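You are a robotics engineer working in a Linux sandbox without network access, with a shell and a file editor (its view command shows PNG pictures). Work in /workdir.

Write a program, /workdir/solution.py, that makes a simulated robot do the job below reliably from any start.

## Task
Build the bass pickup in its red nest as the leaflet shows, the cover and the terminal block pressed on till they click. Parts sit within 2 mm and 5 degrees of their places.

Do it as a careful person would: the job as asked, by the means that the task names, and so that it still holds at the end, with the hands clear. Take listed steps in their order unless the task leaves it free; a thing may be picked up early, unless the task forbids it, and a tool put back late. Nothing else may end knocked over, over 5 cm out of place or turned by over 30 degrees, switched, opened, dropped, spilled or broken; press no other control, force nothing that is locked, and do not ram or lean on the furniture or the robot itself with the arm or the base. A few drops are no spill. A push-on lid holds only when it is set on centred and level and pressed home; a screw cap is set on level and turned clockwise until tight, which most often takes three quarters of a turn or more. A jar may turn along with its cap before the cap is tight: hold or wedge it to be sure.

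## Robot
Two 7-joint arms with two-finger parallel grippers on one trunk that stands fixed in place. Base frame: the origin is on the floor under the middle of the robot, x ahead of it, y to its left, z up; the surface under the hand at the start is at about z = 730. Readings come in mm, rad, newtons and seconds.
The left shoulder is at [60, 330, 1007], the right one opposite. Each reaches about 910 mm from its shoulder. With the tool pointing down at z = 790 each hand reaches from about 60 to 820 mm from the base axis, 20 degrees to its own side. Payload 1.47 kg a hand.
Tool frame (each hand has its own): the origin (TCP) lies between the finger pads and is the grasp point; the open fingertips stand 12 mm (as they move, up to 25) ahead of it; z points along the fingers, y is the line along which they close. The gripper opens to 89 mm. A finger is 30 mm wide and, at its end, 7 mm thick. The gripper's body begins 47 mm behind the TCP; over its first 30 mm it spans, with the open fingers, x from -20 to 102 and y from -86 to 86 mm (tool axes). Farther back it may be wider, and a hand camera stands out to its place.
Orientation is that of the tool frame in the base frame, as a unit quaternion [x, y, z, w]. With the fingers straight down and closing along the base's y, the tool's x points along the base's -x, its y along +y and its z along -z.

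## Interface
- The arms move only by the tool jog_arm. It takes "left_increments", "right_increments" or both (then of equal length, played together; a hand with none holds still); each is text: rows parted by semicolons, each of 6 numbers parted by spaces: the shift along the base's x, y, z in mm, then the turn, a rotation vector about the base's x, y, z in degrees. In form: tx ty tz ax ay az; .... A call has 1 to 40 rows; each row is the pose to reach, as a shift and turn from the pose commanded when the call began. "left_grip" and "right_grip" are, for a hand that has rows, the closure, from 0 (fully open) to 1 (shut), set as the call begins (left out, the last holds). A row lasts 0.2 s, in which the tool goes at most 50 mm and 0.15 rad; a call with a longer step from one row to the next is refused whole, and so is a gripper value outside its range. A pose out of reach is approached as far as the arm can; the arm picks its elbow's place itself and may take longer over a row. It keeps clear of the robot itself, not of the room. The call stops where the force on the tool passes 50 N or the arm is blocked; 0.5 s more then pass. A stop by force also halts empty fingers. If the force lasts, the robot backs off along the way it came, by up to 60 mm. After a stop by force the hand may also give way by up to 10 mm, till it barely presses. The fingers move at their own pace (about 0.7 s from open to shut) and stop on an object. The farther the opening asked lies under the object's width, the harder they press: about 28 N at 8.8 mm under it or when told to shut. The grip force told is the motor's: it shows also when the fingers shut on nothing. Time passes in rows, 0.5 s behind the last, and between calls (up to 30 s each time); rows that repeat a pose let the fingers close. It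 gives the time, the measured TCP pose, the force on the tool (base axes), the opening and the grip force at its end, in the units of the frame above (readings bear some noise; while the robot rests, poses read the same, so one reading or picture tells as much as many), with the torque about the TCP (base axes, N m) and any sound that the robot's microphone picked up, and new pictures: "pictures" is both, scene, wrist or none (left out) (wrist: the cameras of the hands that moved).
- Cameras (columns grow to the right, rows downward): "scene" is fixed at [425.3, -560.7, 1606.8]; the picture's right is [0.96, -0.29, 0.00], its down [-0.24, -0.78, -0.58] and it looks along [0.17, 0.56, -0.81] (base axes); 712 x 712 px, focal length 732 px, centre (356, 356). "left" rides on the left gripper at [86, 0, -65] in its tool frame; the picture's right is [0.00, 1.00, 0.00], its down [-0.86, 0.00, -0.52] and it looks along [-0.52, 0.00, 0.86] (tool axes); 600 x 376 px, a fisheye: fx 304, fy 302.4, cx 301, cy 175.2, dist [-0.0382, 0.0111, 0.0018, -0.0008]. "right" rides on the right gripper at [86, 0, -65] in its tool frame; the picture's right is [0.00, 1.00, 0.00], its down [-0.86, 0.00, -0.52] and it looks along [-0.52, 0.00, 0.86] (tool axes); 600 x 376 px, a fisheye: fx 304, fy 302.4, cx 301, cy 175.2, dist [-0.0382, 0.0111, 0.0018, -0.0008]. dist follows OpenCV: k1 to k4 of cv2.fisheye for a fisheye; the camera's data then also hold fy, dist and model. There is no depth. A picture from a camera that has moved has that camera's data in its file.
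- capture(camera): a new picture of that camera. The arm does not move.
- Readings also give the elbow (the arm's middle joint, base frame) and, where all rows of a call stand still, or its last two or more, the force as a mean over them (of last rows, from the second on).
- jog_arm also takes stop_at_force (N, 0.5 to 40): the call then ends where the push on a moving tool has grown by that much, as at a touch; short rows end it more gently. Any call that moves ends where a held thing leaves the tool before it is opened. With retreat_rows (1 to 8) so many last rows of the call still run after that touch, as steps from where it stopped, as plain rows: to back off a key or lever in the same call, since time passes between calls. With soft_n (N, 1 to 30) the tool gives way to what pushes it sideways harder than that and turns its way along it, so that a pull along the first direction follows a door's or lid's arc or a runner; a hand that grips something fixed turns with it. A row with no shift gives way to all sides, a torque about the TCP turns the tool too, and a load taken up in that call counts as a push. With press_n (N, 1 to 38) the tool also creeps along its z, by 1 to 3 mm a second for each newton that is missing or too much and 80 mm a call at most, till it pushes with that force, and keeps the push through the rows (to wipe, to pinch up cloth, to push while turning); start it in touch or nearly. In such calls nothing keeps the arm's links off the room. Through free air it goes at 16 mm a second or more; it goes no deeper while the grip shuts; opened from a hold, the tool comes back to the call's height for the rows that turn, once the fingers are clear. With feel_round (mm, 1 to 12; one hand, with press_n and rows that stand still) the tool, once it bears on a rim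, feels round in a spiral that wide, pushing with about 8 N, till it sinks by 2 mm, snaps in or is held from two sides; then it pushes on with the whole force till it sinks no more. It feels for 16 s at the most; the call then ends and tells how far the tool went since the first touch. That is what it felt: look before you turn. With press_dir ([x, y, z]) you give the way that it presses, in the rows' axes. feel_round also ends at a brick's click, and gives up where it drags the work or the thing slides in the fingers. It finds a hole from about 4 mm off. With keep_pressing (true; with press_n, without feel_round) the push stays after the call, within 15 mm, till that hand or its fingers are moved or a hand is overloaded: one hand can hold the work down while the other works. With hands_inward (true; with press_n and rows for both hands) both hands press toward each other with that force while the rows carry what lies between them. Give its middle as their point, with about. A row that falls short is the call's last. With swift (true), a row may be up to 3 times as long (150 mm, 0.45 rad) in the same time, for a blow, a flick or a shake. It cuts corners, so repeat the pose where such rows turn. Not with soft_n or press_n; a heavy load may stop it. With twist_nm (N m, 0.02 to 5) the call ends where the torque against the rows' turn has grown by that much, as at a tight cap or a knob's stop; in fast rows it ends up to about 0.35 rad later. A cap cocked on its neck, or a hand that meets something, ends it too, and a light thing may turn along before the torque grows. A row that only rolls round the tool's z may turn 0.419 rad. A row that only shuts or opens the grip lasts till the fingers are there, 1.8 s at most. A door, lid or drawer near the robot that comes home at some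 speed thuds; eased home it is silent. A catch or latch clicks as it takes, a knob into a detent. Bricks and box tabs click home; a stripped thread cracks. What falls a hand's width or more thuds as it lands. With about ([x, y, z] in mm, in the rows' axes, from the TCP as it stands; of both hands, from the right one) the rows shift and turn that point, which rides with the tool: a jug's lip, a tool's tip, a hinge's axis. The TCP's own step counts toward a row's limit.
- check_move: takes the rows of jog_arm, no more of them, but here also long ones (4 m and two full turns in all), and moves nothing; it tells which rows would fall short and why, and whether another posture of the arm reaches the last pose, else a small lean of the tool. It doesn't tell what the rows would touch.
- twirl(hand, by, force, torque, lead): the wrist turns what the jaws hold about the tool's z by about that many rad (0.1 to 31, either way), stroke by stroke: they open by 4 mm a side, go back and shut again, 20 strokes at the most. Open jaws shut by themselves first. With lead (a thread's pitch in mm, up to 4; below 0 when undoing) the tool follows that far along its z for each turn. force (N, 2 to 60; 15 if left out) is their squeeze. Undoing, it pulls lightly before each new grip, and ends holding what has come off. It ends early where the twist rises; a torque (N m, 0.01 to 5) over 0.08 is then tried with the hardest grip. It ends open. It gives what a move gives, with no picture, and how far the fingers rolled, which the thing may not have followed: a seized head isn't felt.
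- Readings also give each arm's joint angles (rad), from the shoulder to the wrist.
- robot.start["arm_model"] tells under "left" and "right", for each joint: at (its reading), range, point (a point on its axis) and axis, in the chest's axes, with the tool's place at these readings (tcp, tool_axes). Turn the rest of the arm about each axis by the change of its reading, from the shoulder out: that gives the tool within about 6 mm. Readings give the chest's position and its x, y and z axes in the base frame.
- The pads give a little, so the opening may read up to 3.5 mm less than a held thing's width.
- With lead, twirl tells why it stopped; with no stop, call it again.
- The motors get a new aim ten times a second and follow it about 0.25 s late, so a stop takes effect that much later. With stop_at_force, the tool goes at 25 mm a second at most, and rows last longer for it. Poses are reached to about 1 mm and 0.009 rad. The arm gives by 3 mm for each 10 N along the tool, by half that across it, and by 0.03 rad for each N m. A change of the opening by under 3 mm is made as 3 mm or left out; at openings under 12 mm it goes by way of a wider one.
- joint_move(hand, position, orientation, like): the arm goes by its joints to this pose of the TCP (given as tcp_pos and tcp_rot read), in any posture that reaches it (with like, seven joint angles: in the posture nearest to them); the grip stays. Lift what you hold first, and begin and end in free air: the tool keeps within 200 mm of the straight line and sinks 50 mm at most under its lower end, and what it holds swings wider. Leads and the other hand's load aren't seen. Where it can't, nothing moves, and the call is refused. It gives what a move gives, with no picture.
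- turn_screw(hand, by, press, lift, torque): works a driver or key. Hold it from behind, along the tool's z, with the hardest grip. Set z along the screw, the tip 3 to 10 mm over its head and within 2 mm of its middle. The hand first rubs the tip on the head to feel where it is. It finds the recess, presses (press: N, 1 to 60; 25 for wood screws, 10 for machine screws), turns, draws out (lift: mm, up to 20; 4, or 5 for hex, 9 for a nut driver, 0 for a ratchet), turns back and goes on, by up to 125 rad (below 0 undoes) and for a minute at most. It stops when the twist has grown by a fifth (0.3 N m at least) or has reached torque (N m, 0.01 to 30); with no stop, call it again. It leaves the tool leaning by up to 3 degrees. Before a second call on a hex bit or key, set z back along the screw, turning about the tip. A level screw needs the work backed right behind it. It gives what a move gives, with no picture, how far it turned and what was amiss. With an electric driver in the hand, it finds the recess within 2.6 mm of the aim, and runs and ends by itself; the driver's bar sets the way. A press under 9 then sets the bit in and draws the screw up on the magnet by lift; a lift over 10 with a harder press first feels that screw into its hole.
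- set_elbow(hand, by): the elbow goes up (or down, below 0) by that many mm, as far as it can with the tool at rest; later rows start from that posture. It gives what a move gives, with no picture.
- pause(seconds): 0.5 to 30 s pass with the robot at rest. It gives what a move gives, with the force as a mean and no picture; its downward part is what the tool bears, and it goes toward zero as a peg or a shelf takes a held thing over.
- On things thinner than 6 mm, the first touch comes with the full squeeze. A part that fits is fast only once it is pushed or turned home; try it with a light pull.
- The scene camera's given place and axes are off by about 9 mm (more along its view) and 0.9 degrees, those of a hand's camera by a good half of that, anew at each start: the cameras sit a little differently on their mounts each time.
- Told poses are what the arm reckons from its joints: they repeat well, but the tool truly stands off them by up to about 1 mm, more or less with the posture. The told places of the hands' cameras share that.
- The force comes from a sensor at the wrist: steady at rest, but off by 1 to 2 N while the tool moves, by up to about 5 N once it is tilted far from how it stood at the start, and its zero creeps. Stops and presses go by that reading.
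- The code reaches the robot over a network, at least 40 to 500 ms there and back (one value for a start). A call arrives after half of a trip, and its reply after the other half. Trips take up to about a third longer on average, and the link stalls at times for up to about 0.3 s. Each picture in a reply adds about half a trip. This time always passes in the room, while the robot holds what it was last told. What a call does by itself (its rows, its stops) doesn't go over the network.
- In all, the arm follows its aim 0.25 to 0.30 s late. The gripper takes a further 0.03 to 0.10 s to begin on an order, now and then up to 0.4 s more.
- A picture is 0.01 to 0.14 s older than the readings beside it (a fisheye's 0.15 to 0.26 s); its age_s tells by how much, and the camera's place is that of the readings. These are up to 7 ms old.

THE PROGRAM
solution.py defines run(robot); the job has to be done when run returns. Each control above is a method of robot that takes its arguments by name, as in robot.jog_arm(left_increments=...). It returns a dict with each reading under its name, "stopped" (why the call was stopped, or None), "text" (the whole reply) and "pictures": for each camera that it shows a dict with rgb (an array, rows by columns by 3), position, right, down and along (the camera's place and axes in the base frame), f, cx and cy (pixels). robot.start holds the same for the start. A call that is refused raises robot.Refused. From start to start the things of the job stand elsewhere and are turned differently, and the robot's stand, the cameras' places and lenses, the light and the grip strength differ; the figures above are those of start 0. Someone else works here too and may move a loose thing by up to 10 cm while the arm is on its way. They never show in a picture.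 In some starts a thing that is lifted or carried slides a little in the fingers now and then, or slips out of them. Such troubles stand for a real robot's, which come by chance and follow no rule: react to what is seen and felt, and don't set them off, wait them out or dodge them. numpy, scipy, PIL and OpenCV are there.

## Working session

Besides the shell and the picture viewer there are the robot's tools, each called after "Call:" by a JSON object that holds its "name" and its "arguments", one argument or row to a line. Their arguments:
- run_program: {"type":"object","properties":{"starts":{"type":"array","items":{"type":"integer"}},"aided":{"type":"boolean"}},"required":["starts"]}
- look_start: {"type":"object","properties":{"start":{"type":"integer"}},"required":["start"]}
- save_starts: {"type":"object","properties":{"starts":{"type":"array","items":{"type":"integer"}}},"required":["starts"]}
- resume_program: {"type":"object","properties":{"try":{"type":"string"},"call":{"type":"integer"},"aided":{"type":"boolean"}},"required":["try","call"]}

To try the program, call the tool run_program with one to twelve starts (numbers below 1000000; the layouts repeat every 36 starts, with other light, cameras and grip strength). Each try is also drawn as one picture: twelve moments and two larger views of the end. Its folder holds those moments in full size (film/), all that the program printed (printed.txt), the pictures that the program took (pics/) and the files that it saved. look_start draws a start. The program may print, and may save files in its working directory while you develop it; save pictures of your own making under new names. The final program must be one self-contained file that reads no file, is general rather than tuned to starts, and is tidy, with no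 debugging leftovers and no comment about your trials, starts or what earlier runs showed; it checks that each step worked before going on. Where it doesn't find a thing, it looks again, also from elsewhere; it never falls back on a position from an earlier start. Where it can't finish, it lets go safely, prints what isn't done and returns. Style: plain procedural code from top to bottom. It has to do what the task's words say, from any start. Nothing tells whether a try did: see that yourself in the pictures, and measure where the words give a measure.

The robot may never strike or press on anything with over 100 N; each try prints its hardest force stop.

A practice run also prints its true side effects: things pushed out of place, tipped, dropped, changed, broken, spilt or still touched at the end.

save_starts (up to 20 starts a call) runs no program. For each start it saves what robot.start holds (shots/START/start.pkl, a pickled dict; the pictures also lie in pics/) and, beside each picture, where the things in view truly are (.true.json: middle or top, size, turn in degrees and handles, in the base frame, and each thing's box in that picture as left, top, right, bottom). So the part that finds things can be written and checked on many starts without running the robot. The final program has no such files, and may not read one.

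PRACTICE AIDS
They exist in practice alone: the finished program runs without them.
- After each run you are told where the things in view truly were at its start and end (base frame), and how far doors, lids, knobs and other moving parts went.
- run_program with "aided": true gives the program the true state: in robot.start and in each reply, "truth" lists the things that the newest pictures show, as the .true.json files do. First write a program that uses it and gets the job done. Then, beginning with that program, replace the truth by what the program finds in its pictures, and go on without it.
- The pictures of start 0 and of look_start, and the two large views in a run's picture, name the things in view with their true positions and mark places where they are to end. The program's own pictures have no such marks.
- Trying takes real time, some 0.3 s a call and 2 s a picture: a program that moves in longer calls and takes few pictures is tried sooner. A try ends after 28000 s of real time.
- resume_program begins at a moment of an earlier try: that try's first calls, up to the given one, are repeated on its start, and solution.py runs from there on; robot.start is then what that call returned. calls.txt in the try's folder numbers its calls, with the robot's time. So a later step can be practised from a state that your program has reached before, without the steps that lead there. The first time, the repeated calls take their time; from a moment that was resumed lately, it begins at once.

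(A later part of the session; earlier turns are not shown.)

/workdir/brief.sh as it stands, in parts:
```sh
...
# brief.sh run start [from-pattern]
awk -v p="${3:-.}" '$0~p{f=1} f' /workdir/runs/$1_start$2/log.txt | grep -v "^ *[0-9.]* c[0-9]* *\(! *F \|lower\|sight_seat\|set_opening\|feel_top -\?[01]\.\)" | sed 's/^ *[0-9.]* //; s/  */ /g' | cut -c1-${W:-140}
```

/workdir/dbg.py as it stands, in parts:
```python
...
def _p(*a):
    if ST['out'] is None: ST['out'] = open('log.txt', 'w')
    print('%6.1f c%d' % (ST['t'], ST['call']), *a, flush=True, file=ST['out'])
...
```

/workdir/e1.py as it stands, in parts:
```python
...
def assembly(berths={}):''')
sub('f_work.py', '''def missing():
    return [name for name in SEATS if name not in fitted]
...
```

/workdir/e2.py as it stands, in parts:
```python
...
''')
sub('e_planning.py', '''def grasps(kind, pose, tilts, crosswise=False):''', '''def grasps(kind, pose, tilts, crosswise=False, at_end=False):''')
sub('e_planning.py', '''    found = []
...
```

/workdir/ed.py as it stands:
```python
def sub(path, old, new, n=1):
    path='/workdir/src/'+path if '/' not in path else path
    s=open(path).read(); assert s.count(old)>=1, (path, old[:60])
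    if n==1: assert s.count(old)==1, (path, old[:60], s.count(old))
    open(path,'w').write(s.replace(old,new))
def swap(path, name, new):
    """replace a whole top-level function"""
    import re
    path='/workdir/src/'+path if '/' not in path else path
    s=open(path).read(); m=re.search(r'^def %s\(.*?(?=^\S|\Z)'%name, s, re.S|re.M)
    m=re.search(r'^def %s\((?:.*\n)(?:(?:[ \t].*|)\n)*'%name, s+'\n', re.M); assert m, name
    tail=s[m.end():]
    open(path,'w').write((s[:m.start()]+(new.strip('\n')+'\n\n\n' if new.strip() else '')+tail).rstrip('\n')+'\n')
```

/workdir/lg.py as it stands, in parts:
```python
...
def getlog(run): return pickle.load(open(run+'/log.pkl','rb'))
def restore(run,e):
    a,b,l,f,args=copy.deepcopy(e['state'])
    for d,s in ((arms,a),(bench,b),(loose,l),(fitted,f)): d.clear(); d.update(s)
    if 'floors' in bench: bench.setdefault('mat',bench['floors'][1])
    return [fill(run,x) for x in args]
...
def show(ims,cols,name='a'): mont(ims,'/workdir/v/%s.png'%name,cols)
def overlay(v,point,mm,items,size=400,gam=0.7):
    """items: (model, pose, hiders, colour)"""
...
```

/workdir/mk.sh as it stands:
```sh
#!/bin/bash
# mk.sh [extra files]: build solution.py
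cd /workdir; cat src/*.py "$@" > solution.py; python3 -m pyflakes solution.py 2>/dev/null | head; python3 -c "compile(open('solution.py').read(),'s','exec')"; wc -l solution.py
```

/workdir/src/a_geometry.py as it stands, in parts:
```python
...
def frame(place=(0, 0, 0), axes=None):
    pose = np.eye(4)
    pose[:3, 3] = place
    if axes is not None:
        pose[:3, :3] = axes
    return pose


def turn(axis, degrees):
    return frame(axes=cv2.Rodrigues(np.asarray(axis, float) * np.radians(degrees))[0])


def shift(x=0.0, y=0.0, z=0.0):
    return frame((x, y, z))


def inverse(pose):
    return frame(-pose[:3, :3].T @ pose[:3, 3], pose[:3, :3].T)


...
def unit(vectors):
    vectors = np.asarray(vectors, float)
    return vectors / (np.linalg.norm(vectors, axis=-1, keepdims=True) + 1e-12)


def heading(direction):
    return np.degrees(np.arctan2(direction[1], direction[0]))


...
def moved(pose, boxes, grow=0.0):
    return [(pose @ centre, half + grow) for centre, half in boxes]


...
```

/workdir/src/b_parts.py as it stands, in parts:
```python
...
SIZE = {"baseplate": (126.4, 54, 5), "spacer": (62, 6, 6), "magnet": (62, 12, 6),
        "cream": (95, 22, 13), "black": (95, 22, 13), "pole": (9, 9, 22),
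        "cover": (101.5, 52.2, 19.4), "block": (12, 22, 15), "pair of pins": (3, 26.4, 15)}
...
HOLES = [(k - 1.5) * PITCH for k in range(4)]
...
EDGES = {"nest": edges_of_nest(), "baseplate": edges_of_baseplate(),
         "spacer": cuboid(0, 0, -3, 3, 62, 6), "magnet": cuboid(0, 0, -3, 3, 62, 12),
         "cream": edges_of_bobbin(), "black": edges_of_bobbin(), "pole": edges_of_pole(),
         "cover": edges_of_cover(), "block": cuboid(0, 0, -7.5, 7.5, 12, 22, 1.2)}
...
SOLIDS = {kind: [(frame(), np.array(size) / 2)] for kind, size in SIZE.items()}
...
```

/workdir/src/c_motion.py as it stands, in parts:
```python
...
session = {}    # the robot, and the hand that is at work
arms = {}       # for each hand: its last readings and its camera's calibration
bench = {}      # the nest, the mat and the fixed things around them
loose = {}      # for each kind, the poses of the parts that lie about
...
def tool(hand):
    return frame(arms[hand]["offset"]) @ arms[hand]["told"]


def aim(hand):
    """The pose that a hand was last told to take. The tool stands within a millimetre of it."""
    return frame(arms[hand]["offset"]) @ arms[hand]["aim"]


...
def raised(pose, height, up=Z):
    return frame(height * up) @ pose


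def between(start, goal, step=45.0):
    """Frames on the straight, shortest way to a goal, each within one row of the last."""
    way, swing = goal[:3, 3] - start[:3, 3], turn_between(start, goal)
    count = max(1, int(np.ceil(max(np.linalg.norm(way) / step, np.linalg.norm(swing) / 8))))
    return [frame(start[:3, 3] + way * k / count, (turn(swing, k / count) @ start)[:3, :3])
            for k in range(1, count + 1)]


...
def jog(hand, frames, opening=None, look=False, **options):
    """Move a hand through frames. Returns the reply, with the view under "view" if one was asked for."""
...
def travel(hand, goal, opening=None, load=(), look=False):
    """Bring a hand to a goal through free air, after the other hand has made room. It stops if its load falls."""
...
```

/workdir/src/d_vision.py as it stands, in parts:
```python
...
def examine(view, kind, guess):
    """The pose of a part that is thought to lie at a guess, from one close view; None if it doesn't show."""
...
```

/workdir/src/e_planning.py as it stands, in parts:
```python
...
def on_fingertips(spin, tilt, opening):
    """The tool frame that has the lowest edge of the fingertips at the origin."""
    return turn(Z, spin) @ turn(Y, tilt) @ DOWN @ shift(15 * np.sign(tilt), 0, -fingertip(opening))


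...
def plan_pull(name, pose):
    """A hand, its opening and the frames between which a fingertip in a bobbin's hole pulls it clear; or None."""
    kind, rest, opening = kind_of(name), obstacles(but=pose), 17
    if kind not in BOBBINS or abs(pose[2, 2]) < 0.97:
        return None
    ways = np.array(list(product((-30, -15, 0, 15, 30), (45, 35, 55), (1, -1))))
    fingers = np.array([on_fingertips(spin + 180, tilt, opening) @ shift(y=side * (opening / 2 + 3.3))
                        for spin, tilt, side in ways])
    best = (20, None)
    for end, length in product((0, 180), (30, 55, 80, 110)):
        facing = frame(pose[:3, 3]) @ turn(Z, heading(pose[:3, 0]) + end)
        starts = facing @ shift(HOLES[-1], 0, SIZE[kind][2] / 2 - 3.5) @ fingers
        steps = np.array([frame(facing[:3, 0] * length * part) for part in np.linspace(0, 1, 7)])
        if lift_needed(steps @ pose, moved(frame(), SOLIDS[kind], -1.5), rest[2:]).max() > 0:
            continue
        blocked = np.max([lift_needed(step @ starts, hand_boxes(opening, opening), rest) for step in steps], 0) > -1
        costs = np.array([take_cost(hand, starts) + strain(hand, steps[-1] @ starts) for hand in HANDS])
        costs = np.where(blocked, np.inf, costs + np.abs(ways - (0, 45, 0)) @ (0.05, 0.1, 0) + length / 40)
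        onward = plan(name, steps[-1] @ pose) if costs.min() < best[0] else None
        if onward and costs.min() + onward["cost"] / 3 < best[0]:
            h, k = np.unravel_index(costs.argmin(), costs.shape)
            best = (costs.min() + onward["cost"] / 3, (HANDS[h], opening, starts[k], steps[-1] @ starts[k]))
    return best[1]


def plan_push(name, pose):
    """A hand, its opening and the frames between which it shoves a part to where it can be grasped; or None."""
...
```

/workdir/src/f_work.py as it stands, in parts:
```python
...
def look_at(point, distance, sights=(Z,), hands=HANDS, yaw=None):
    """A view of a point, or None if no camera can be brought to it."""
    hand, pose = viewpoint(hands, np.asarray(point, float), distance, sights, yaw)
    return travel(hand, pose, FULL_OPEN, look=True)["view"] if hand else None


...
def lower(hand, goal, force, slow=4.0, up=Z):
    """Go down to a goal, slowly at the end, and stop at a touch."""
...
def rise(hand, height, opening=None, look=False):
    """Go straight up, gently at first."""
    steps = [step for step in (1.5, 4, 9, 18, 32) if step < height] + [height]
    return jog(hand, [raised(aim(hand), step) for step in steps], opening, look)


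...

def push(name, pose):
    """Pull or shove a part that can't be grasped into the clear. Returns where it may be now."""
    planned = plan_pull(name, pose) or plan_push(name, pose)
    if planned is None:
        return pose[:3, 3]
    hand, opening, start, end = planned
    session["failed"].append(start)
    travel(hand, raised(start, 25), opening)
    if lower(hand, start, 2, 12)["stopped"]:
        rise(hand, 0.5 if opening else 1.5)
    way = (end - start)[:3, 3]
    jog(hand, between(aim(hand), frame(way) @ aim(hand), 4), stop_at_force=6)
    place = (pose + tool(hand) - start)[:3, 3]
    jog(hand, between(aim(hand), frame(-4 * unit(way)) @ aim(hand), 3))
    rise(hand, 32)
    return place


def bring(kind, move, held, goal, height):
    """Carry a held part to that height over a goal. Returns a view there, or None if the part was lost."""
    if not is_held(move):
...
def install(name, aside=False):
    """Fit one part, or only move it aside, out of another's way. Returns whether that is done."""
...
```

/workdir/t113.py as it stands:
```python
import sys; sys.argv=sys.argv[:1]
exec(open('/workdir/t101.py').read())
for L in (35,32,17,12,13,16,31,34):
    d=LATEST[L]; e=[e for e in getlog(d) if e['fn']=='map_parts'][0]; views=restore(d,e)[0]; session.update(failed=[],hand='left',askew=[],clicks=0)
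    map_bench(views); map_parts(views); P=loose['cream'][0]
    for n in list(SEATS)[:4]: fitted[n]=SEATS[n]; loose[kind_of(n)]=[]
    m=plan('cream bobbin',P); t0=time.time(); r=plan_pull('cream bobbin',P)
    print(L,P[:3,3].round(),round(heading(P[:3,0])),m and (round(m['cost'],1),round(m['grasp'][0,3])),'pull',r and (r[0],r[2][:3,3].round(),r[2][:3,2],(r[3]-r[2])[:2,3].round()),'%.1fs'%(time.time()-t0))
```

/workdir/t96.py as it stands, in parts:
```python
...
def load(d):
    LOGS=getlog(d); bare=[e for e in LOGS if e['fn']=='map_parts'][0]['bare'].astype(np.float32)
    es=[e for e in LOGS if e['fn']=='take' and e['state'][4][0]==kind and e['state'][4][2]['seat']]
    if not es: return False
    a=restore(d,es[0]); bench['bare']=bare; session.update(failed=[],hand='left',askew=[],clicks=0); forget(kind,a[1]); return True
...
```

```bash
cd /workdir && python3 - <<'E'
from ed import *
sub('e_planning.py','''    fingers = np.array([on_fingertips(spin + 180, tilt, opening) @ shift(y=side * (opening / 2 + 3.3))
''','''    fingers = np.array([on_fingertips(spin, tilt, opening) @ shift(y=side * (opening / 2 + 3.3))
''')
E
./mk.sh dbg.py; python3 t113.py
```

```text
2141 solution.py
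35 [865. 110. 746.] 1 None pull ('left', array([829., 121., 778.]), array([ 0.71,  0.01, -0.71]), array([-80.,  -1.])) 0.5s
32 [870. 315. 747.] -1 (np.float64(29.7), -49) pull ('left', array([837., 329., 778.]), array([ 0.68, -0.19, -0.71]), array([-80.,   1.])) 0.3s
17 [910. 335. 746.] 26 (np.float64(27.2), -23) pull ('left', array([878., 334., 778.]), array([ 0.71, -0.05, -0.71]), array([-99., -49.])) 0.4s
12 [809. 217. 745.] 87 (np.float64(14.2), 6) pull ('left', array([797., 247., 777.]), array([ 0.32, -0.63, -0.71]), array([ 4., 80.])) 0.4s
13 [824. 108. 746.] 90 (np.float64(35.0), -28) pull None 0.4s
16 [824. 109. 747.] 90 (np.float64(28.1), 28) pull ('left', array([810., 138., 778.]), array([ 0.35, -0.61, -0.71]), array([-0., 80.])) 0.8s
31 [863. 205. 746.] 30 (np.float64(18.9), -22) pull ('left', array([828., 200., 778.]), array([ 0.68,  0.19, -0.71]), array([-69., -41.])) 0.4s
34 [877. 279. 746.] 27 (np.float64(16.8), -22) pull ('left', array([840., 273., 778.]), array([ 0.63,  0.32, -0.71]), array([-71., -36.])) 0.3s
```

```bash
cd /workdir && cat > x2.py <<'E'

def resumed():
    bench['leaflet'] = moved(bench['leaflet'][1][0] @ inverse(SOLIDS['leaflet'][1][0]), SOLIDS['leaflet'])
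    install('cream bobbin')
E
./mk.sh dbg.py rs.py x2.py
```

```text
2156 solution.py
```

Call:
{"name": "resume_program", "arguments": {
  "try": "032_start323",
  "call": 87,
  "aided": true
}}

```text
start 323: the program ran to its end; ended at 332 s after 36 calls; force stops 0; side effects: none; picture: runs/034_start323/film.png
truly, at the start (base frame, mm): pickup baseplate middle [526.0, 133.0, 758.0], turned -113.0 degrees; bar magnet middle [627.0, 65.0, 751.0], turned -90.0 degrees; maple spacer middle [617.0, 165.0, 751.0], turned -90.0 degrees; maple spacer middle [657.0, 165.0, 751.0], turned -90.0 degrees; black coil bobbin middle [718.0, 227.0, 746.0], turned 109.0 degrees; cream coil bobbin middle [864.0, 111.0, 746.0], turned 1.0 degrees; pole piece middle [666.0, -279.0, 751.0], turned 125.0 degrees; pole piece middle [724.0, -514.0, 751.0], turned -77.0 degrees; pole piece middle [650.0, -241.0, 751.0], turned 174.0 degrees; pole piece middle [497.0, -351.0, 751.0], turned 158.0 degrees; pole piece middle [605.0, -290.0, 751.0], turned -102.0 degrees; pole piece middle [602.0, -391.0, 751.0], turned -2.0 degrees; pole piece middle [749.0, -427.0, 751.0], turned -22.0 degrees; pole piece middle [645.0, -499.0, 751.0], turned -90.0 degrees; pickup cover middle [479.0, -252.0, 750.0], turned -38.0 degrees; terminal block middle [505.0, -441.0, 746.0], turned -96.0 degrees
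truly, at the end (base frame, mm): pickup baseplate middle [653.0, -126.0, 772.0], turned -90.0 degrees; bar magnet middle [653.0, -116.0, 768.0], turned -90.0 degrees; maple spacer middle [633.0, -117.0, 768.0], turned -90.0 degrees; maple spacer middle [673.0, -116.0, 768.0], turned -90.0 degrees; black coil bobbin middle [718.0, 227.0, 746.0], turned 109.0 degrees; cream coil bobbin middle [665.0, -116.0, 778.0], turned 90.0 degrees; pole piece middle [666.0, -279.0, 751.0], turned 125.0 degrees; pole piece middle [724.0, -514.0, 751.0], turned -77.0 degrees; pole piece middle [650.0, -241.0, 751.0], turned 174.0 degrees; pole piece middle [497.0, -351.0, 751.0], turned 158.0 degrees; pole piece middle [605.0, -290.0, 751.0], turned -102.0 degrees; pole piece middle [602.0, -391.0, 751.0], turned -2.0 degrees; pole piece middle [749.0, -427.0, 751.0], turned -22.0 degrees; pole piece middle [645.0, -499.0, 751.0], turned -90.0 degrees; pickup cover middle [479.0, -252.0, 750.0], turned -38.0 degrees; terminal block middle [505.0, -441.0, 746.0], turned -96.0 degrees
```

```bash
cd /workdir && cut -c1-170 runs/034_start323/log.txt | head -40
```

```text
 246.9 c87 plan cream bobbin NONE at [863.98 111.39 746.13   0.     0.     0.73]
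 250.1 c88 examine cream #88 [863.7  110.79 746.13] d[-0.27 -0.6   0.  ] lean 0
 250.1 c88 plan cream bobbin NONE at [863.7  110.79 746.13   0.     0.     0.75]
 250.1 c88 in_the_way cream bobbin: None
 250.1 c88 plan_pull cream bobbin [863.7  110.79 746.13]: ('left', array([828., 122., 778.]), array([ 0.71,  0.01, -0.71]), array([-80.,  -1.]))
 258.4 c90 lower free left [0.2  0.22 0.28] F [-1.5 -0.5  0.6]
 272.6 c96 judge cream [850.76 111.01 746.13   0.     0.     1.65] 0.96
 272.6 c96 search_near cream True [850.76 111.01 746.13   0.     0.     1.65]
 276.2 c97 examine cream #97 [850.8  111.24 746.13] d[0.04 0.23 0.  ] lean 0
 281.9 c100 lower free left [0.79 0.3  0.53] F [-1.4 -0.3  0.7]
 283.1 c101 set_opening shut to 22.0
 284.7 c102 take cream left tilt 46 cost 34.3 drop 0.0 open 26 seat False w 22.0 
 289.1 c103 sight_held cream #103 [ 0.3  -0.33 -0.09  0.03  0.04 -0.28] 0.93
 292.9 c105 lower touch left [0.14 0.48 3.54] F [-1.3 -0.6  0.8]
 297.7 c108 set_down cream True
 306.9 c110 examine cream #110 [530.53   0.35 746.13] d[ 0.37 -0.24  0.  ] lean 0
 312.3 c113 lower free left [-0.16  0.01 -0.07] F [-0.7  0.3  0.2]
 313.5 c114 set_opening shut to 22.0
 315.1 c115 take cream right tilt -0 cost 0.1 drop 0.0 open 32 seat True w 22.0 
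 319.3 c116 sight_held cream #116 [-0.08  0.06  0.43 -0.09 -0.49  0.14] 0.87
 319.3 c116 sight_held cream #116 [-0.08  0.06  0.43 -0.09 -0.49  0.14] 0.87
 319.3 c116 sight_seat    d[ 0.31  0.33  0.77 -0.25  0.16 -0.1 ] err [ 0.7   0.44 20.96 -0.51 -0.35  0.25]
 321.1 c117 sight_held cream #117 [-0.05  0.06  0.45 -0.07 -0.5   0.15] 0.88
 321.1 c117 sight_seat    d[ 0.17 -0.15  0.54  0.01  0.11  0.06] err [-0.15 -0.26 14.81  0.49 -0.16  0.1 ]
 326.1 c119 lower free left [0.24 0.57 1.61] F [-0.5  0.7  1.9]
 326.1 c119 feel_in cream bobbin True [0.24 0.57 0.11] drop 0.0
 331.1 c122 sight_seat    d[ 0.1   0.43  0.17 -0.28  0.29 -0.04]
 331.1 c122 sight_fitted cream bobbin #122 [-0.71  0.01  0.26  0.13  0.16  0.18] 0.92
 331.1 c122 install cream bobbin True ==========
 331.1 c122 cpu 5 elbow (449.0, 110) nest [ 652.43 -126.94  761.63]
```

```bash
cd /workdir && cat > x2.py <<'E'

def resumed():
    bench['leaflet'] = moved(bench['leaflet'][1][0] @ inverse(SOLIDS['leaflet'][1][0]), SOLIDS['leaflet'])
    pose = loose['cream'][0]
    hand, opening, start, end = plan_pull('cream bobbin', pose)
    travel(hand, raised(start, 25), opening, look=True)
    lower(hand, raised(start, -3), 2, 12)
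    jog(hand, [aim(hand)], look=True)
    way = (end - start)[:3, 3]
    for k in range(2):
        r = jog(hand, between(aim(hand), frame(way / 2) @ aim(hand), 4), press_n=3, press_dir=[0, 0, -1], look=True)
        _p('pulled', (tool(hand) - start)[:3, 3], arms[hand]['force'], r['stopped'])
    rise(hand, 32, look=True)
E
./mk.sh dbg.py rs.py x2.py
```

```text
2165 solution.py
```

Call:
{"name": "resume_program", "arguments": {
  "try": "032_start323",
  "call": 87,
  "aided": true
}}

```text
start 323: the program ran to its end; ended at 266 s after 7 calls; force stops 0; side effects: none; picture: runs/035_start323/film.png
truly, at the start (base frame, mm): pickup baseplate middle [526.0, 133.0, 758.0], turned -113.0 degrees; bar magnet middle [627.0, 65.0, 751.0], turned -90.0 degrees; maple spacer middle [617.0, 165.0, 751.0], turned -90.0 degrees; maple spacer middle [657.0, 165.0, 751.0], turned -90.0 degrees; black coil bobbin middle [718.0, 227.0, 746.0], turned 109.0 degrees; cream coil bobbin middle [864.0, 111.0, 746.0], turned 1.0 degrees; pole piece middle [666.0, -279.0, 751.0], turned 125.0 degrees; pole piece middle [724.0, -514.0, 751.0], turned -77.0 degrees; pole piece middle [650.0, -241.0, 751.0], turned 174.0 degrees; pole piece middle [497.0, -351.0, 751.0], turned 158.0 degrees; pole piece middle [605.0, -290.0, 751.0], turned -102.0 degrees; pole piece middle [602.0, -391.0, 751.0], turned -2.0 degrees; pole piece middle [749.0, -427.0, 751.0], turned -22.0 degrees; pole piece middle [645.0, -499.0, 751.0], turned -90.0 degrees; pickup cover middle [479.0, -252.0, 750.0], turned -38.0 degrees; terminal block middle [505.0, -441.0, 746.0], turned -96.0 degrees
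truly, at the end (base frame, mm): pickup baseplate middle [653.0, -126.0, 772.0], turned -90.0 degrees; bar magnet middle [653.0, -116.0, 768.0], turned -90.0 degrees; maple spacer middle [633.0, -117.0, 768.0], turned -90.0 degrees; maple spacer middle [673.0, -116.0, 768.0], turned -90.0 degrees; black coil bobbin middle [718.0, 227.0, 746.0], turned 109.0 degrees; cream coil bobbin middle [836.0, 111.0, 746.0], turned 0.0 degrees; pole piece middle [666.0, -279.0, 751.0], turned 125.0 degrees; pole piece middle [724.0, -514.0, 751.0], turned -77.0 degrees; pole piece middle [650.0, -241.0, 751.0], turned 174.0 degrees; pole piece middle [497.0, -351.0, 751.0], turned 158.0 degrees; pole piece middle [605.0, -290.0, 751.0], turned -102.0 degrees; pole piece middle [602.0, -391.0, 751.0], turned -2.0 degrees; pole piece middle [749.0, -427.0, 751.0], turned -22.0 degrees; pole piece middle [645.0, -499.0, 751.0], turned -90.0 degrees; pickup cover middle [479.0, -252.0, 750.0], turned -38.0 degrees; terminal block middle [505.0, -441.0, 746.0], turned -96.0 degrees
```

```bash
cd /workdir && cut -c1-170 runs/035_start323/log.txt | head; cat > lastpics.py <<'E'
import cv2,glob,numpy as np,sys
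fs=sorted(glob.glob('/workdir/runs/%s/pics/*t.png'%sys.argv[1]))
fs=fs[-int(sys.argv[2]):] if len(sys.argv)==3 else [f for f in fs if int(sys.argv[2])<=int(f.split('/')[-1][:3])<=int(sys.argv[3])]
ims=[cv2.resize((255*(cv2.imread(f)/255.)**0.7).astype(np.uint8),None,fx=0.75,fy=0.75) for f in fs]
for im,f in zip(ims,fs): cv2.putText(im,f.split('/')[-1],(5,20),0,0.6,(0,255,255),2)
while len(ims)%3: ims.append(0*ims[0])
cv2.imwrite('/workdir/v/a.png',np.vstack([np.hstack(ims[i:i+3]) for i in range(0,len(ims),3)]))
E
python3 lastpics.py 035_start323 5
```

```text
 246.9 c87 plan_pull cream bobbin [863.98 111.39 746.13]: ('left', array([828., 123., 778.]), array([ 0.71,  0.01, -0.71]), array([-80.,  -1.]))
 254.6 c89 lower touch left [0.32 0.02 2.18] F [-0.7 -0.6  1.7]
 259.6 c91 pulled [-40.48  -0.78   2.68] [-1.3 -0.9  2.9] None
 263.1 c92 pulled [-80.18  -1.08  -7.42] [-1.3 -0.4  0.9] None
 265.5 c93 cpu 1 elbow (369.1, 93) nest [ 652.43 -126.94  761.63]
```

View /workdir/v/a.png

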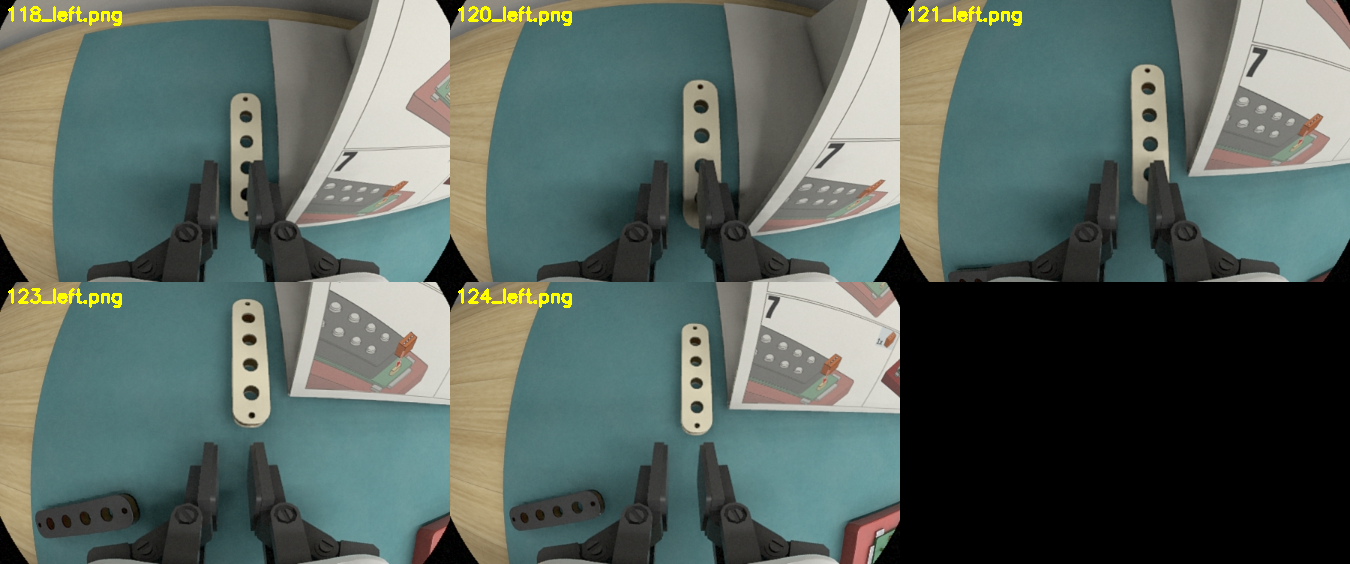

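```bash
cd /workdir && cat > x2.py <<'E'

def resumed():
    bench['leaflet'] = moved(bench['leaflet'][1][0] @ inverse(SOLIDS['leaflet'][1][0]), SOLIDS['leaflet'])
    pose = loose['cream'][0]; hand = 'left'; opening = 17
    for tilt, press, step, y in ((45, 3, 2, 3.3), (45, 7, 4, 3.3), (35, 3, 4, 3.3), (45, 3, 4, 2.3), (45, 0, 4, 3.3), (45, 3, 4, 4.3)):
        end = 0 if pose[0, 0] < 0 else 180
        facing = frame(pose[:3, 3]) @ turn(Z, heading(pose[:3, 0]) + end)
        start = facing @ shift(HOLES[-1], 0, 3) @ on_fingertips(0, tilt, opening) @ shift(y=-(opening / 2 + y))
        if start[1, 3] < pose[1, 3]: start = start @ shift(y=2 * (opening / 2 + y))
        travel(hand, raised(start, 25), opening)
        lower(hand, raised(start, -3), 2, 12)
        way = 30 * facing[:3, 0]
        r = jog(hand, [aim(hand)] * 3 + between(aim(hand), frame(way) @ aim(hand), step), **(dict(press_n=press, press_dir=[0, 0, -1]) if press else {}))
        d = (tool(hand) - start)[:3, 3]; F = arms[hand]['force']
        rise(hand, 20)
        v = look_at(pose[:3, 3] + way / 2, 150, hands=[hand])
        loose['cream'] = [pose]; new = examine(v, 'cream', frame(way * 0.7) @ pose) ; loose['cream'] = [new]
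        _p('pulled', (tilt, press, step, y), d, F, r['stopped'], 'moved', (new - pose)[:3, 3]); pose = new
E
./mk.sh dbg.py rs.py x2.py
```

```text
2170 solution.py
```

Call:
{"name": "resume_program", "arguments": {
  "try": "032_start323",
  "call": 87
}}

```text
start 323: the program ran to its end; ended at 331 s after 31 calls; force stops 0; side effects: none; picture: runs/036_start323/film.png
truly, at the start (base frame, mm): pickup baseplate middle [526.0, 133.0, 758.0], turned -113.0 degrees; bar magnet middle [627.0, 65.0, 751.0], turned -90.0 degrees; maple spacer middle [617.0, 165.0, 751.0], turned -90.0 degrees; maple spacer middle [657.0, 165.0, 751.0], turned -90.0 degrees; black coil bobbin middle [718.0, 227.0, 746.0], turned 109.0 degrees; cream coil bobbin middle [864.0, 111.0, 746.0], turned 1.0 degrees; pole piece middle [666.0, -279.0, 751.0], turned 125.0 degrees; pole piece middle [724.0, -514.0, 751.0], turned -77.0 degrees; pole piece middle [650.0, -241.0, 751.0], turned 174.0 degrees; pole piece middle [497.0, -351.0, 751.0], turned 158.0 degrees; pole piece middle [605.0, -290.0, 751.0], turned -102.0 degrees; pole piece middle [602.0, -391.0, 751.0], turned -2.0 degrees; pole piece middle [749.0, -427.0, 751.0], turned -22.0 degrees; pole piece middle [645.0, -499.0, 751.0], turned -90.0 degrees; pickup cover middle [479.0, -252.0, 750.0], turned -38.0 degrees; terminal block middle [505.0, -441.0, 746.0], turned -96.0 degrees
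truly, at the end (base frame, mm): pickup baseplate middle [653.0, -126.0, 772.0], turned -90.0 degrees; bar magnet middle [653.0, -116.0, 768.0], turned -90.0 degrees; maple spacer middle [633.0, -117.0, 768.0], turned -90.0 degrees; maple spacer middle [673.0, -116.0, 768.0], turned -90.0 degrees; black coil bobbin middle [718.0, 227.0, 746.0], turned 109.0 degrees; cream coil bobbin middle [706.0, 123.0, 746.0], turned -23.0 degrees; pole piece middle [666.0, -279.0, 751.0], turned 125.0 degrees; pole piece middle [724.0, -514.0, 751.0], turned -77.0 degrees; pole piece middle [650.0, -241.0, 751.0], turned 174.0 degrees; pole piece middle [497.0, -351.0, 751.0], turned 158.0 degrees; pole piece middle [605.0, -290.0, 751.0], turned -102.0 degrees; pole piece middle [602.0, -391.0, 751.0], turned -2.0 degrees; pole piece middle [749.0, -427.0, 751.0], turned -22.0 degrees; pole piece middle [645.0, -499.0, 751.0], turned -90.0 degrees; pickup cover middle [479.0, -252.0, 750.0], turned -38.0 degrees; terminal block middle [505.0, -441.0, 746.0], turned -96.0 degrees
```

```bash
cd /workdir && grep -v examine runs/036_start323/log.txt | cut -c1-170 | head -20
```

```text
 253.4 c89 lower touch left [ 0.42 -0.18  2.08] F [-1.7 -0.2  1.3]
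 262.4 c92 pulled (45, 3, 2, 3.3) [-29.38  -1.08   0.28] [-0.5 -0.9  1.7] None moved [-28.87  -3.3    0.  ]
 268.3 c94 lower touch left [0.26 0.4  2.58] F [-1.2 -0.8  0.8]
 275.7 c97 pulled (45, 7, 4, 3.3) [-26.14   2.3   -0.32] [ 2.5 -0.6  6.8] None moved [-29.74   0.77   0.  ]
 281.2 c99 lower touch left [ 0.08 -0.41  3.04] F [-1.2 -0.2  1.1]
 288.7 c102 pulled (35, 3, 4, 3.3) [-29.52   3.59  -0.76] [ 1.1 -1.   3.1] None moved [-29.99   1.48   0.  ]
 294.6 c104 lower touch left [0.47 0.31 2.58] F [-1.1 -0.4  1.2]
 302.1 c107 pulled (45, 3, 4, 2.3) [-30.03   6.11  -0.02] [-0.3 -1.1  2. ] None moved [-29.61   3.58   0.  ]
 307.9 c109 lower touch left [0.43 0.1  2.98] F [-1.  -0.4  1. ]
 315.7 c112 pulled (45, 0, 4, 3.3) [-27.37   8.2    3.88] [ 0.2 -0.6  6.2] None moved [-9.56  2.79  0.  ]
 322.0 c114 lower touch left [0.47 0.06 3.38] F [-0.8 -0.6  0.8]
 329.9 c117 pulled (45, 3, 4, 4.3) [-28.13   8.76  -0.22] [ 1.1 -1.2  4.1] None moved [-30.18   7.34   0.  ]
 329.9 c117 cpu 2 elbow (391.1, 105) nest [ 652.43 -126.94  761.63]
```

```bash
cd /workdir && python3 - <<'E'
from ed import *
swap('f_work.py','push','''def push(name, pose):
    """Pull or shove a part that can't be grasped into the clear. Returns where it may be now."""
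    planned = plan_pull(name, pose) or plan_push(name, pose)
    if planned is None:
        return pose[:3, 3]
    hand, opening, start, end = planned
    session["failed"].append(start)
    travel(hand, raised(start, 25), opening)
    touched, way = lower(hand, start, 2, 12)["stopped"], (end - start)[:3, 3]
    if opening:
        jog(hand, [aim(hand)] * 3 + between(aim(hand), frame(way) @ aim(hand), 4), press_n=5, press_dir=[0, 0, -1])
    else:
        if touched:
            rise(hand, 1.5)
        jog(hand, between(aim(hand), frame(way) @ aim(hand), 4), stop_at_force=6)
        jog(hand, between(aim(hand), frame(-4 * unit(way)) @ aim(hand), 3))
    place = (pose + tool(hand) - start)[:3, 3]
    rise(hand, 32)
    return place
''')
E
./mk.sh dbg.py; ls runs/0{2[5-9],3[0-2]}_*/log.txt | wc -l; grep -h " lost\|set_down.*False" runs/0{2[5-9],3[0-2]}_*/log.txt | awk '{print $3,$4}' | sort | uniq -c; grep -l "insert pole.*lost" runs/0[23]*/log.txt | tr '\n' ' '; cat t109.py
```

```text
2144 solution.py
72
     22 insert baseplate
     14 insert black
      1 insert block
     13 insert cream
     13 insert magnet
      4 insert pole
     46 insert spacer
      3 set_down black
      1 set_down block
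      2 set_down cream
      1 set_down pole
      1 set_down spacer
runs/029_start290/log.txt runs/029_start296/log.txt runs/029_start301/log.txt runs/030_start317/log.txt exec(open('/workdir/lg2.py').read())
import collections
rows=[]
for d in sorted(glob.glob('/workdir/runs/0*_start*')):
    if not os.path.exists(d+'/log.pkl') or int(d.split('/')[-1][:3])<20: continue
    for i,e in enumerate(getlog(d)):
        if e['fn']=='judge':
            a=e['state'][4]; k=a[1]; m,P=e['result']
            T=[t for v in a[0] for t in (v.get('truth') or []) if truth_kind(t)==k]
            if not any(v.get('truth') for v in a[0]): continue
            A,B,Lo,F,_=e['state']; bench.update(B); fitted.clear(); fitted.update(F)
            T=[t for t in T if all(np.linalg.norm(pose_in_nest(n)[:3,3]-t['centre'])>2.5 for n in F)]
            dist=min([np.linalg.norm(P[:3,3]-t['centre']) for t in T]+[99])
            rows.append((d,i,k,m,dist,bool(over_nest(P[:3,3],6)),roll_of(P)))
pickle.dump(rows,open('judge_rows.pkl','wb'))
for k in SIZE:
    for on in (0,1):
        R=[r for r in rows if r[2]==k and r[5]==on]
        if R:
            t=sorted(r[3] for r in R if r[4]<6); f=sorted((r[3] for r in R if r[4]>=6 and r[3]>0.45),reverse=True)
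            print(k,'nest' if on else 'mat','true n=%d'%len(t),np.round(t[:12],2),'false n=%d'%sum(r[4]>=6 for r in R),np.round(f[:24],2))
```

```bash
cd /workdir && for f in 029_start290 029_start296 029_start301 030_start317; do echo == $f; grep -A7 "insert pole.*lost" runs/$f/log.txt | sed 's/^ *[0-9.]* //; s/  */ /g' | cut -c1-110 | grep -v "lower\|sight_seat"; tail -1 runs/$f/log.txt | cut -c1-100; done
```

```text
== 029_start290
c169 insert pole 5 lost
c173 judge pole [ 696.81 -309.69 744.73 -65.3 71.74 65.3 ] 0.65
c173 search_near pole True [ 696.81 -309.69 744.73 -65.3 71.74 65.3 ]
c174 examine pole #174 [ 696.76 -305.8 751.23] d[-0.05 3.89 6.5 ] lean 0
c175 examine pole #175 [ 696.99 -306.09 751.23] d[ 0.23 -0.29 0. ] lean 0
c179 set_opening shut to 9.1
c180 take pole right tilt -0 cost 2.3 drop 3.7 open 19 seat True w 9.1 
 673.1 c296 cpu 29 elbow (601.1, 194) nest [652.58  22.74 762.23]
== 029_start296
c187 insert pole 6 lost
c191 judge pole [ 708.73 -169.01 751.11 0. 0. 0. ] 1.17
c191 search_near pole True [ 708.73 -169.01 751.11 0. 0. 0. ]
c192 examine pole #192 [ 708.23 -169.26 751.11] d[-0.5 -0.25 0. ] lean 0
c196 set_opening shut to 9.7
c197 take pole right tilt 7 cost 2.9 drop 3.7 open 19 seat True w 9.7 
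c198 sight_held pole #198 [ 0.01 0.1 0.01 -0. 0.08 0. ] 0.50
 704.0 c308 cpu 30 elbow (627.0, 308) nest [652.73  73.13 762.11]
== 029_start301
c167 insert pole 1 lost
c171 judge pole [ 685.3 -212.48 785.56 0. 0. 0. ] 0.49
c173 judge pole [ 666.64 -227.22 750.7 0. 0. 0. ] 1.23
c173 search_near pole True [ 666.64 -227.22 750.7 0. 0. 0. ]
c174 examine pole #174 [ 666.41 -227.69 750.7 ] d[-0.23 -0.48 0. ] lean 0
c178 set_opening shut to 9.2
c179 take pole right tilt -0 cost 2.4 drop 3.7 open 19 seat True w 9.2 
 897.3 c342 cpu 33 elbow (553.8, 3) nest [ 702.9  -126.65  761.7 ]
== 030_start317
c229 insert pole 4 lost
c233 judge pole [ 655.99 -198.27 750.57 0. 0. 0. ] 1.20
c233 search_near pole True [ 655.99 -198.27 750.57 0. 0. 0. ]
c234 examine pole #234 [ 656.31 -198.52 750.57] d[ 0.32 -0.25 0. ] lean 0
c238 set_opening shut to 9.4
c239 take pole right tilt -0 cost 2.1 drop 3.7 open 19 seat True w 9.4 
c240 sight_held pole #240 [0.41 0.02 0.05 0. 0.11 0. ] 0.53
 912.7 c359 cpu 42 elbow (623.9, 15) nest [652.35 -27.69 761.57]
```

```bash
cd /workdir && cat > t114.py <<'E'
exec(open('/workdir/lg2.py').read())
rows=pickle.load(open('judge_rows.pkl','rb'))
ims=[]
R=[r for r in rows if not r[5] and r[4]>=6 and r[3]>0.5]
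seen=[]
for r in R:
    d,i,k=r[:3]; e=getlog(d)[i]; P=e['result'][1]
    if any(d==a and np.linalg.norm(P[:3,3]-b)<10 for a,b in seen): continue
    seen.append((d,P[:3,3]))
    views=restore(d,e)[0]
    print(d[-12:],k,'%.2f'%r[3],P[:3,3].round(),r[6],'d%.0f'%r[4])
    im=overlay(views[-1],P[:3,3],max(SIZE[k][0]*0.7,30),[(EDGES[k],P,None,(255,0,0))],size=220)
    cv2.putText(im,'%s %.2f'%(k,r[3]),(3,14),0,0.45,(255,255,0),1); ims.append(im)
show(ims[:24],6)
E
python3 t114.py
```

```text
021_start230 spacer 0.92 [477. 233. 742.] 0 d99
021_start230 spacer 0.67 [527. 256. 743.] 0 d99
024_start237 baseplate 0.97 [550. 236. 747.] 0 d10
024_start237 baseplate 0.85 [581. 158. 752.] 0 d10
025_start216 baseplate 0.96 [644. -41. 756.] 0 d7
025_start217 baseplate 0.94 [541. 158. 752.] 0 d8
025_start219 baseplate 1.24 [397. 215. 733.] 0 d8
025_start219 baseplate 0.95 [545.  64. 754.] 0 d7
025_start222 baseplate 0.88 [611. 200. 756.] 0 d8
026_start217 baseplate 0.99 [594. 120. 760.] 0 d8
026_start219 baseplate 1.02 [587.  29. 760.] 0 d8
026_start220 baseplate 1.23 [649. -93. 766.] 0 d8
026_start220 black 0.56 [645. -88. 756.] 0 d7
026_start225 spacer 0.52 [535.  57. 761.] 90 d48
027_start220 baseplate 1.03 [603. -62. 754.] 0 d8
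027_start220 black 0.54 [662.   1. 757.] 0 d9
027_start229 baseplate 0.99 [638. 109. 746.] 0 d8
028_start253 baseplate 1.27 [399. 205. 733.] 0 d7
028_start254 pole 0.75 [469. 111. 739.] 90 d7
028_start254 pole 0.51 [453. 109. 741.] 0 d13
028_start254 pole 0.65 [471. 101. 741.] 0 d12
028_start254 pole 0.62 [472.  96. 751.] 0 d22
028_start258 baseplate 0.88 [606. 309. 749.] 0 d8
028_start259 baseplate 1.20 [417. 224. 737.] 0 d8
028_start260 baseplate 1.14 [442. 164. 739.] 0 d8
028_start260 pole 0.51 [ 476. -187.  751.] 0 d20
028_start260 pole 0.51 [ 474. -174.  751.] 0 d22
028_start260 pole 0.54 [ 954. -143.  751.] 0 d99
029_start288 baseplate 1.08 [575.  33. 743.] 0 d7
029_start290 pole 0.65 [ 697. -310.  745.] 90 d8
029_start306 spacer 0.57 [ 742. -170.  755.] 0 d99
029_start306 spacer 0.65 [ 749. -187.  749.] 0 d99
029_start306 spacer 0.63 [ 693. -187.  746.] 0 d99
029_start306 spacer 0.61 [ 738. -187.  747.] 0 d99
029_start306 spacer 0.68 [ 682. -186.  748.] 0 d99
029_start306 spacer 0.72 [ 752. -259.  744.] 0 d99
029_start306 spacer 0.53 [ 741. -257.  751.] 0 d99
029_start306 spacer 0.60 [ 749. -241.  748.] 0 d99
029_start306 spacer 0.85 [ 680. -244.  743.] 0 d99
029_start306 spacer 0.74 [ 736. -171.  743.] 0 d99
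030_start306 baseplate 1.27 [455. -34. 733.] 0 d7
031_start306 baseplate 1.01 [613. -18. 761.] 0 d7
031_start320 baseplate 1.13 [411. 282. 733.] 0 d7
032_start297 pole 0.63 [531. -45. 748.] 90 d17
032_start319 baseplate 1.20 [408. 170. 732.] 0 d8
```

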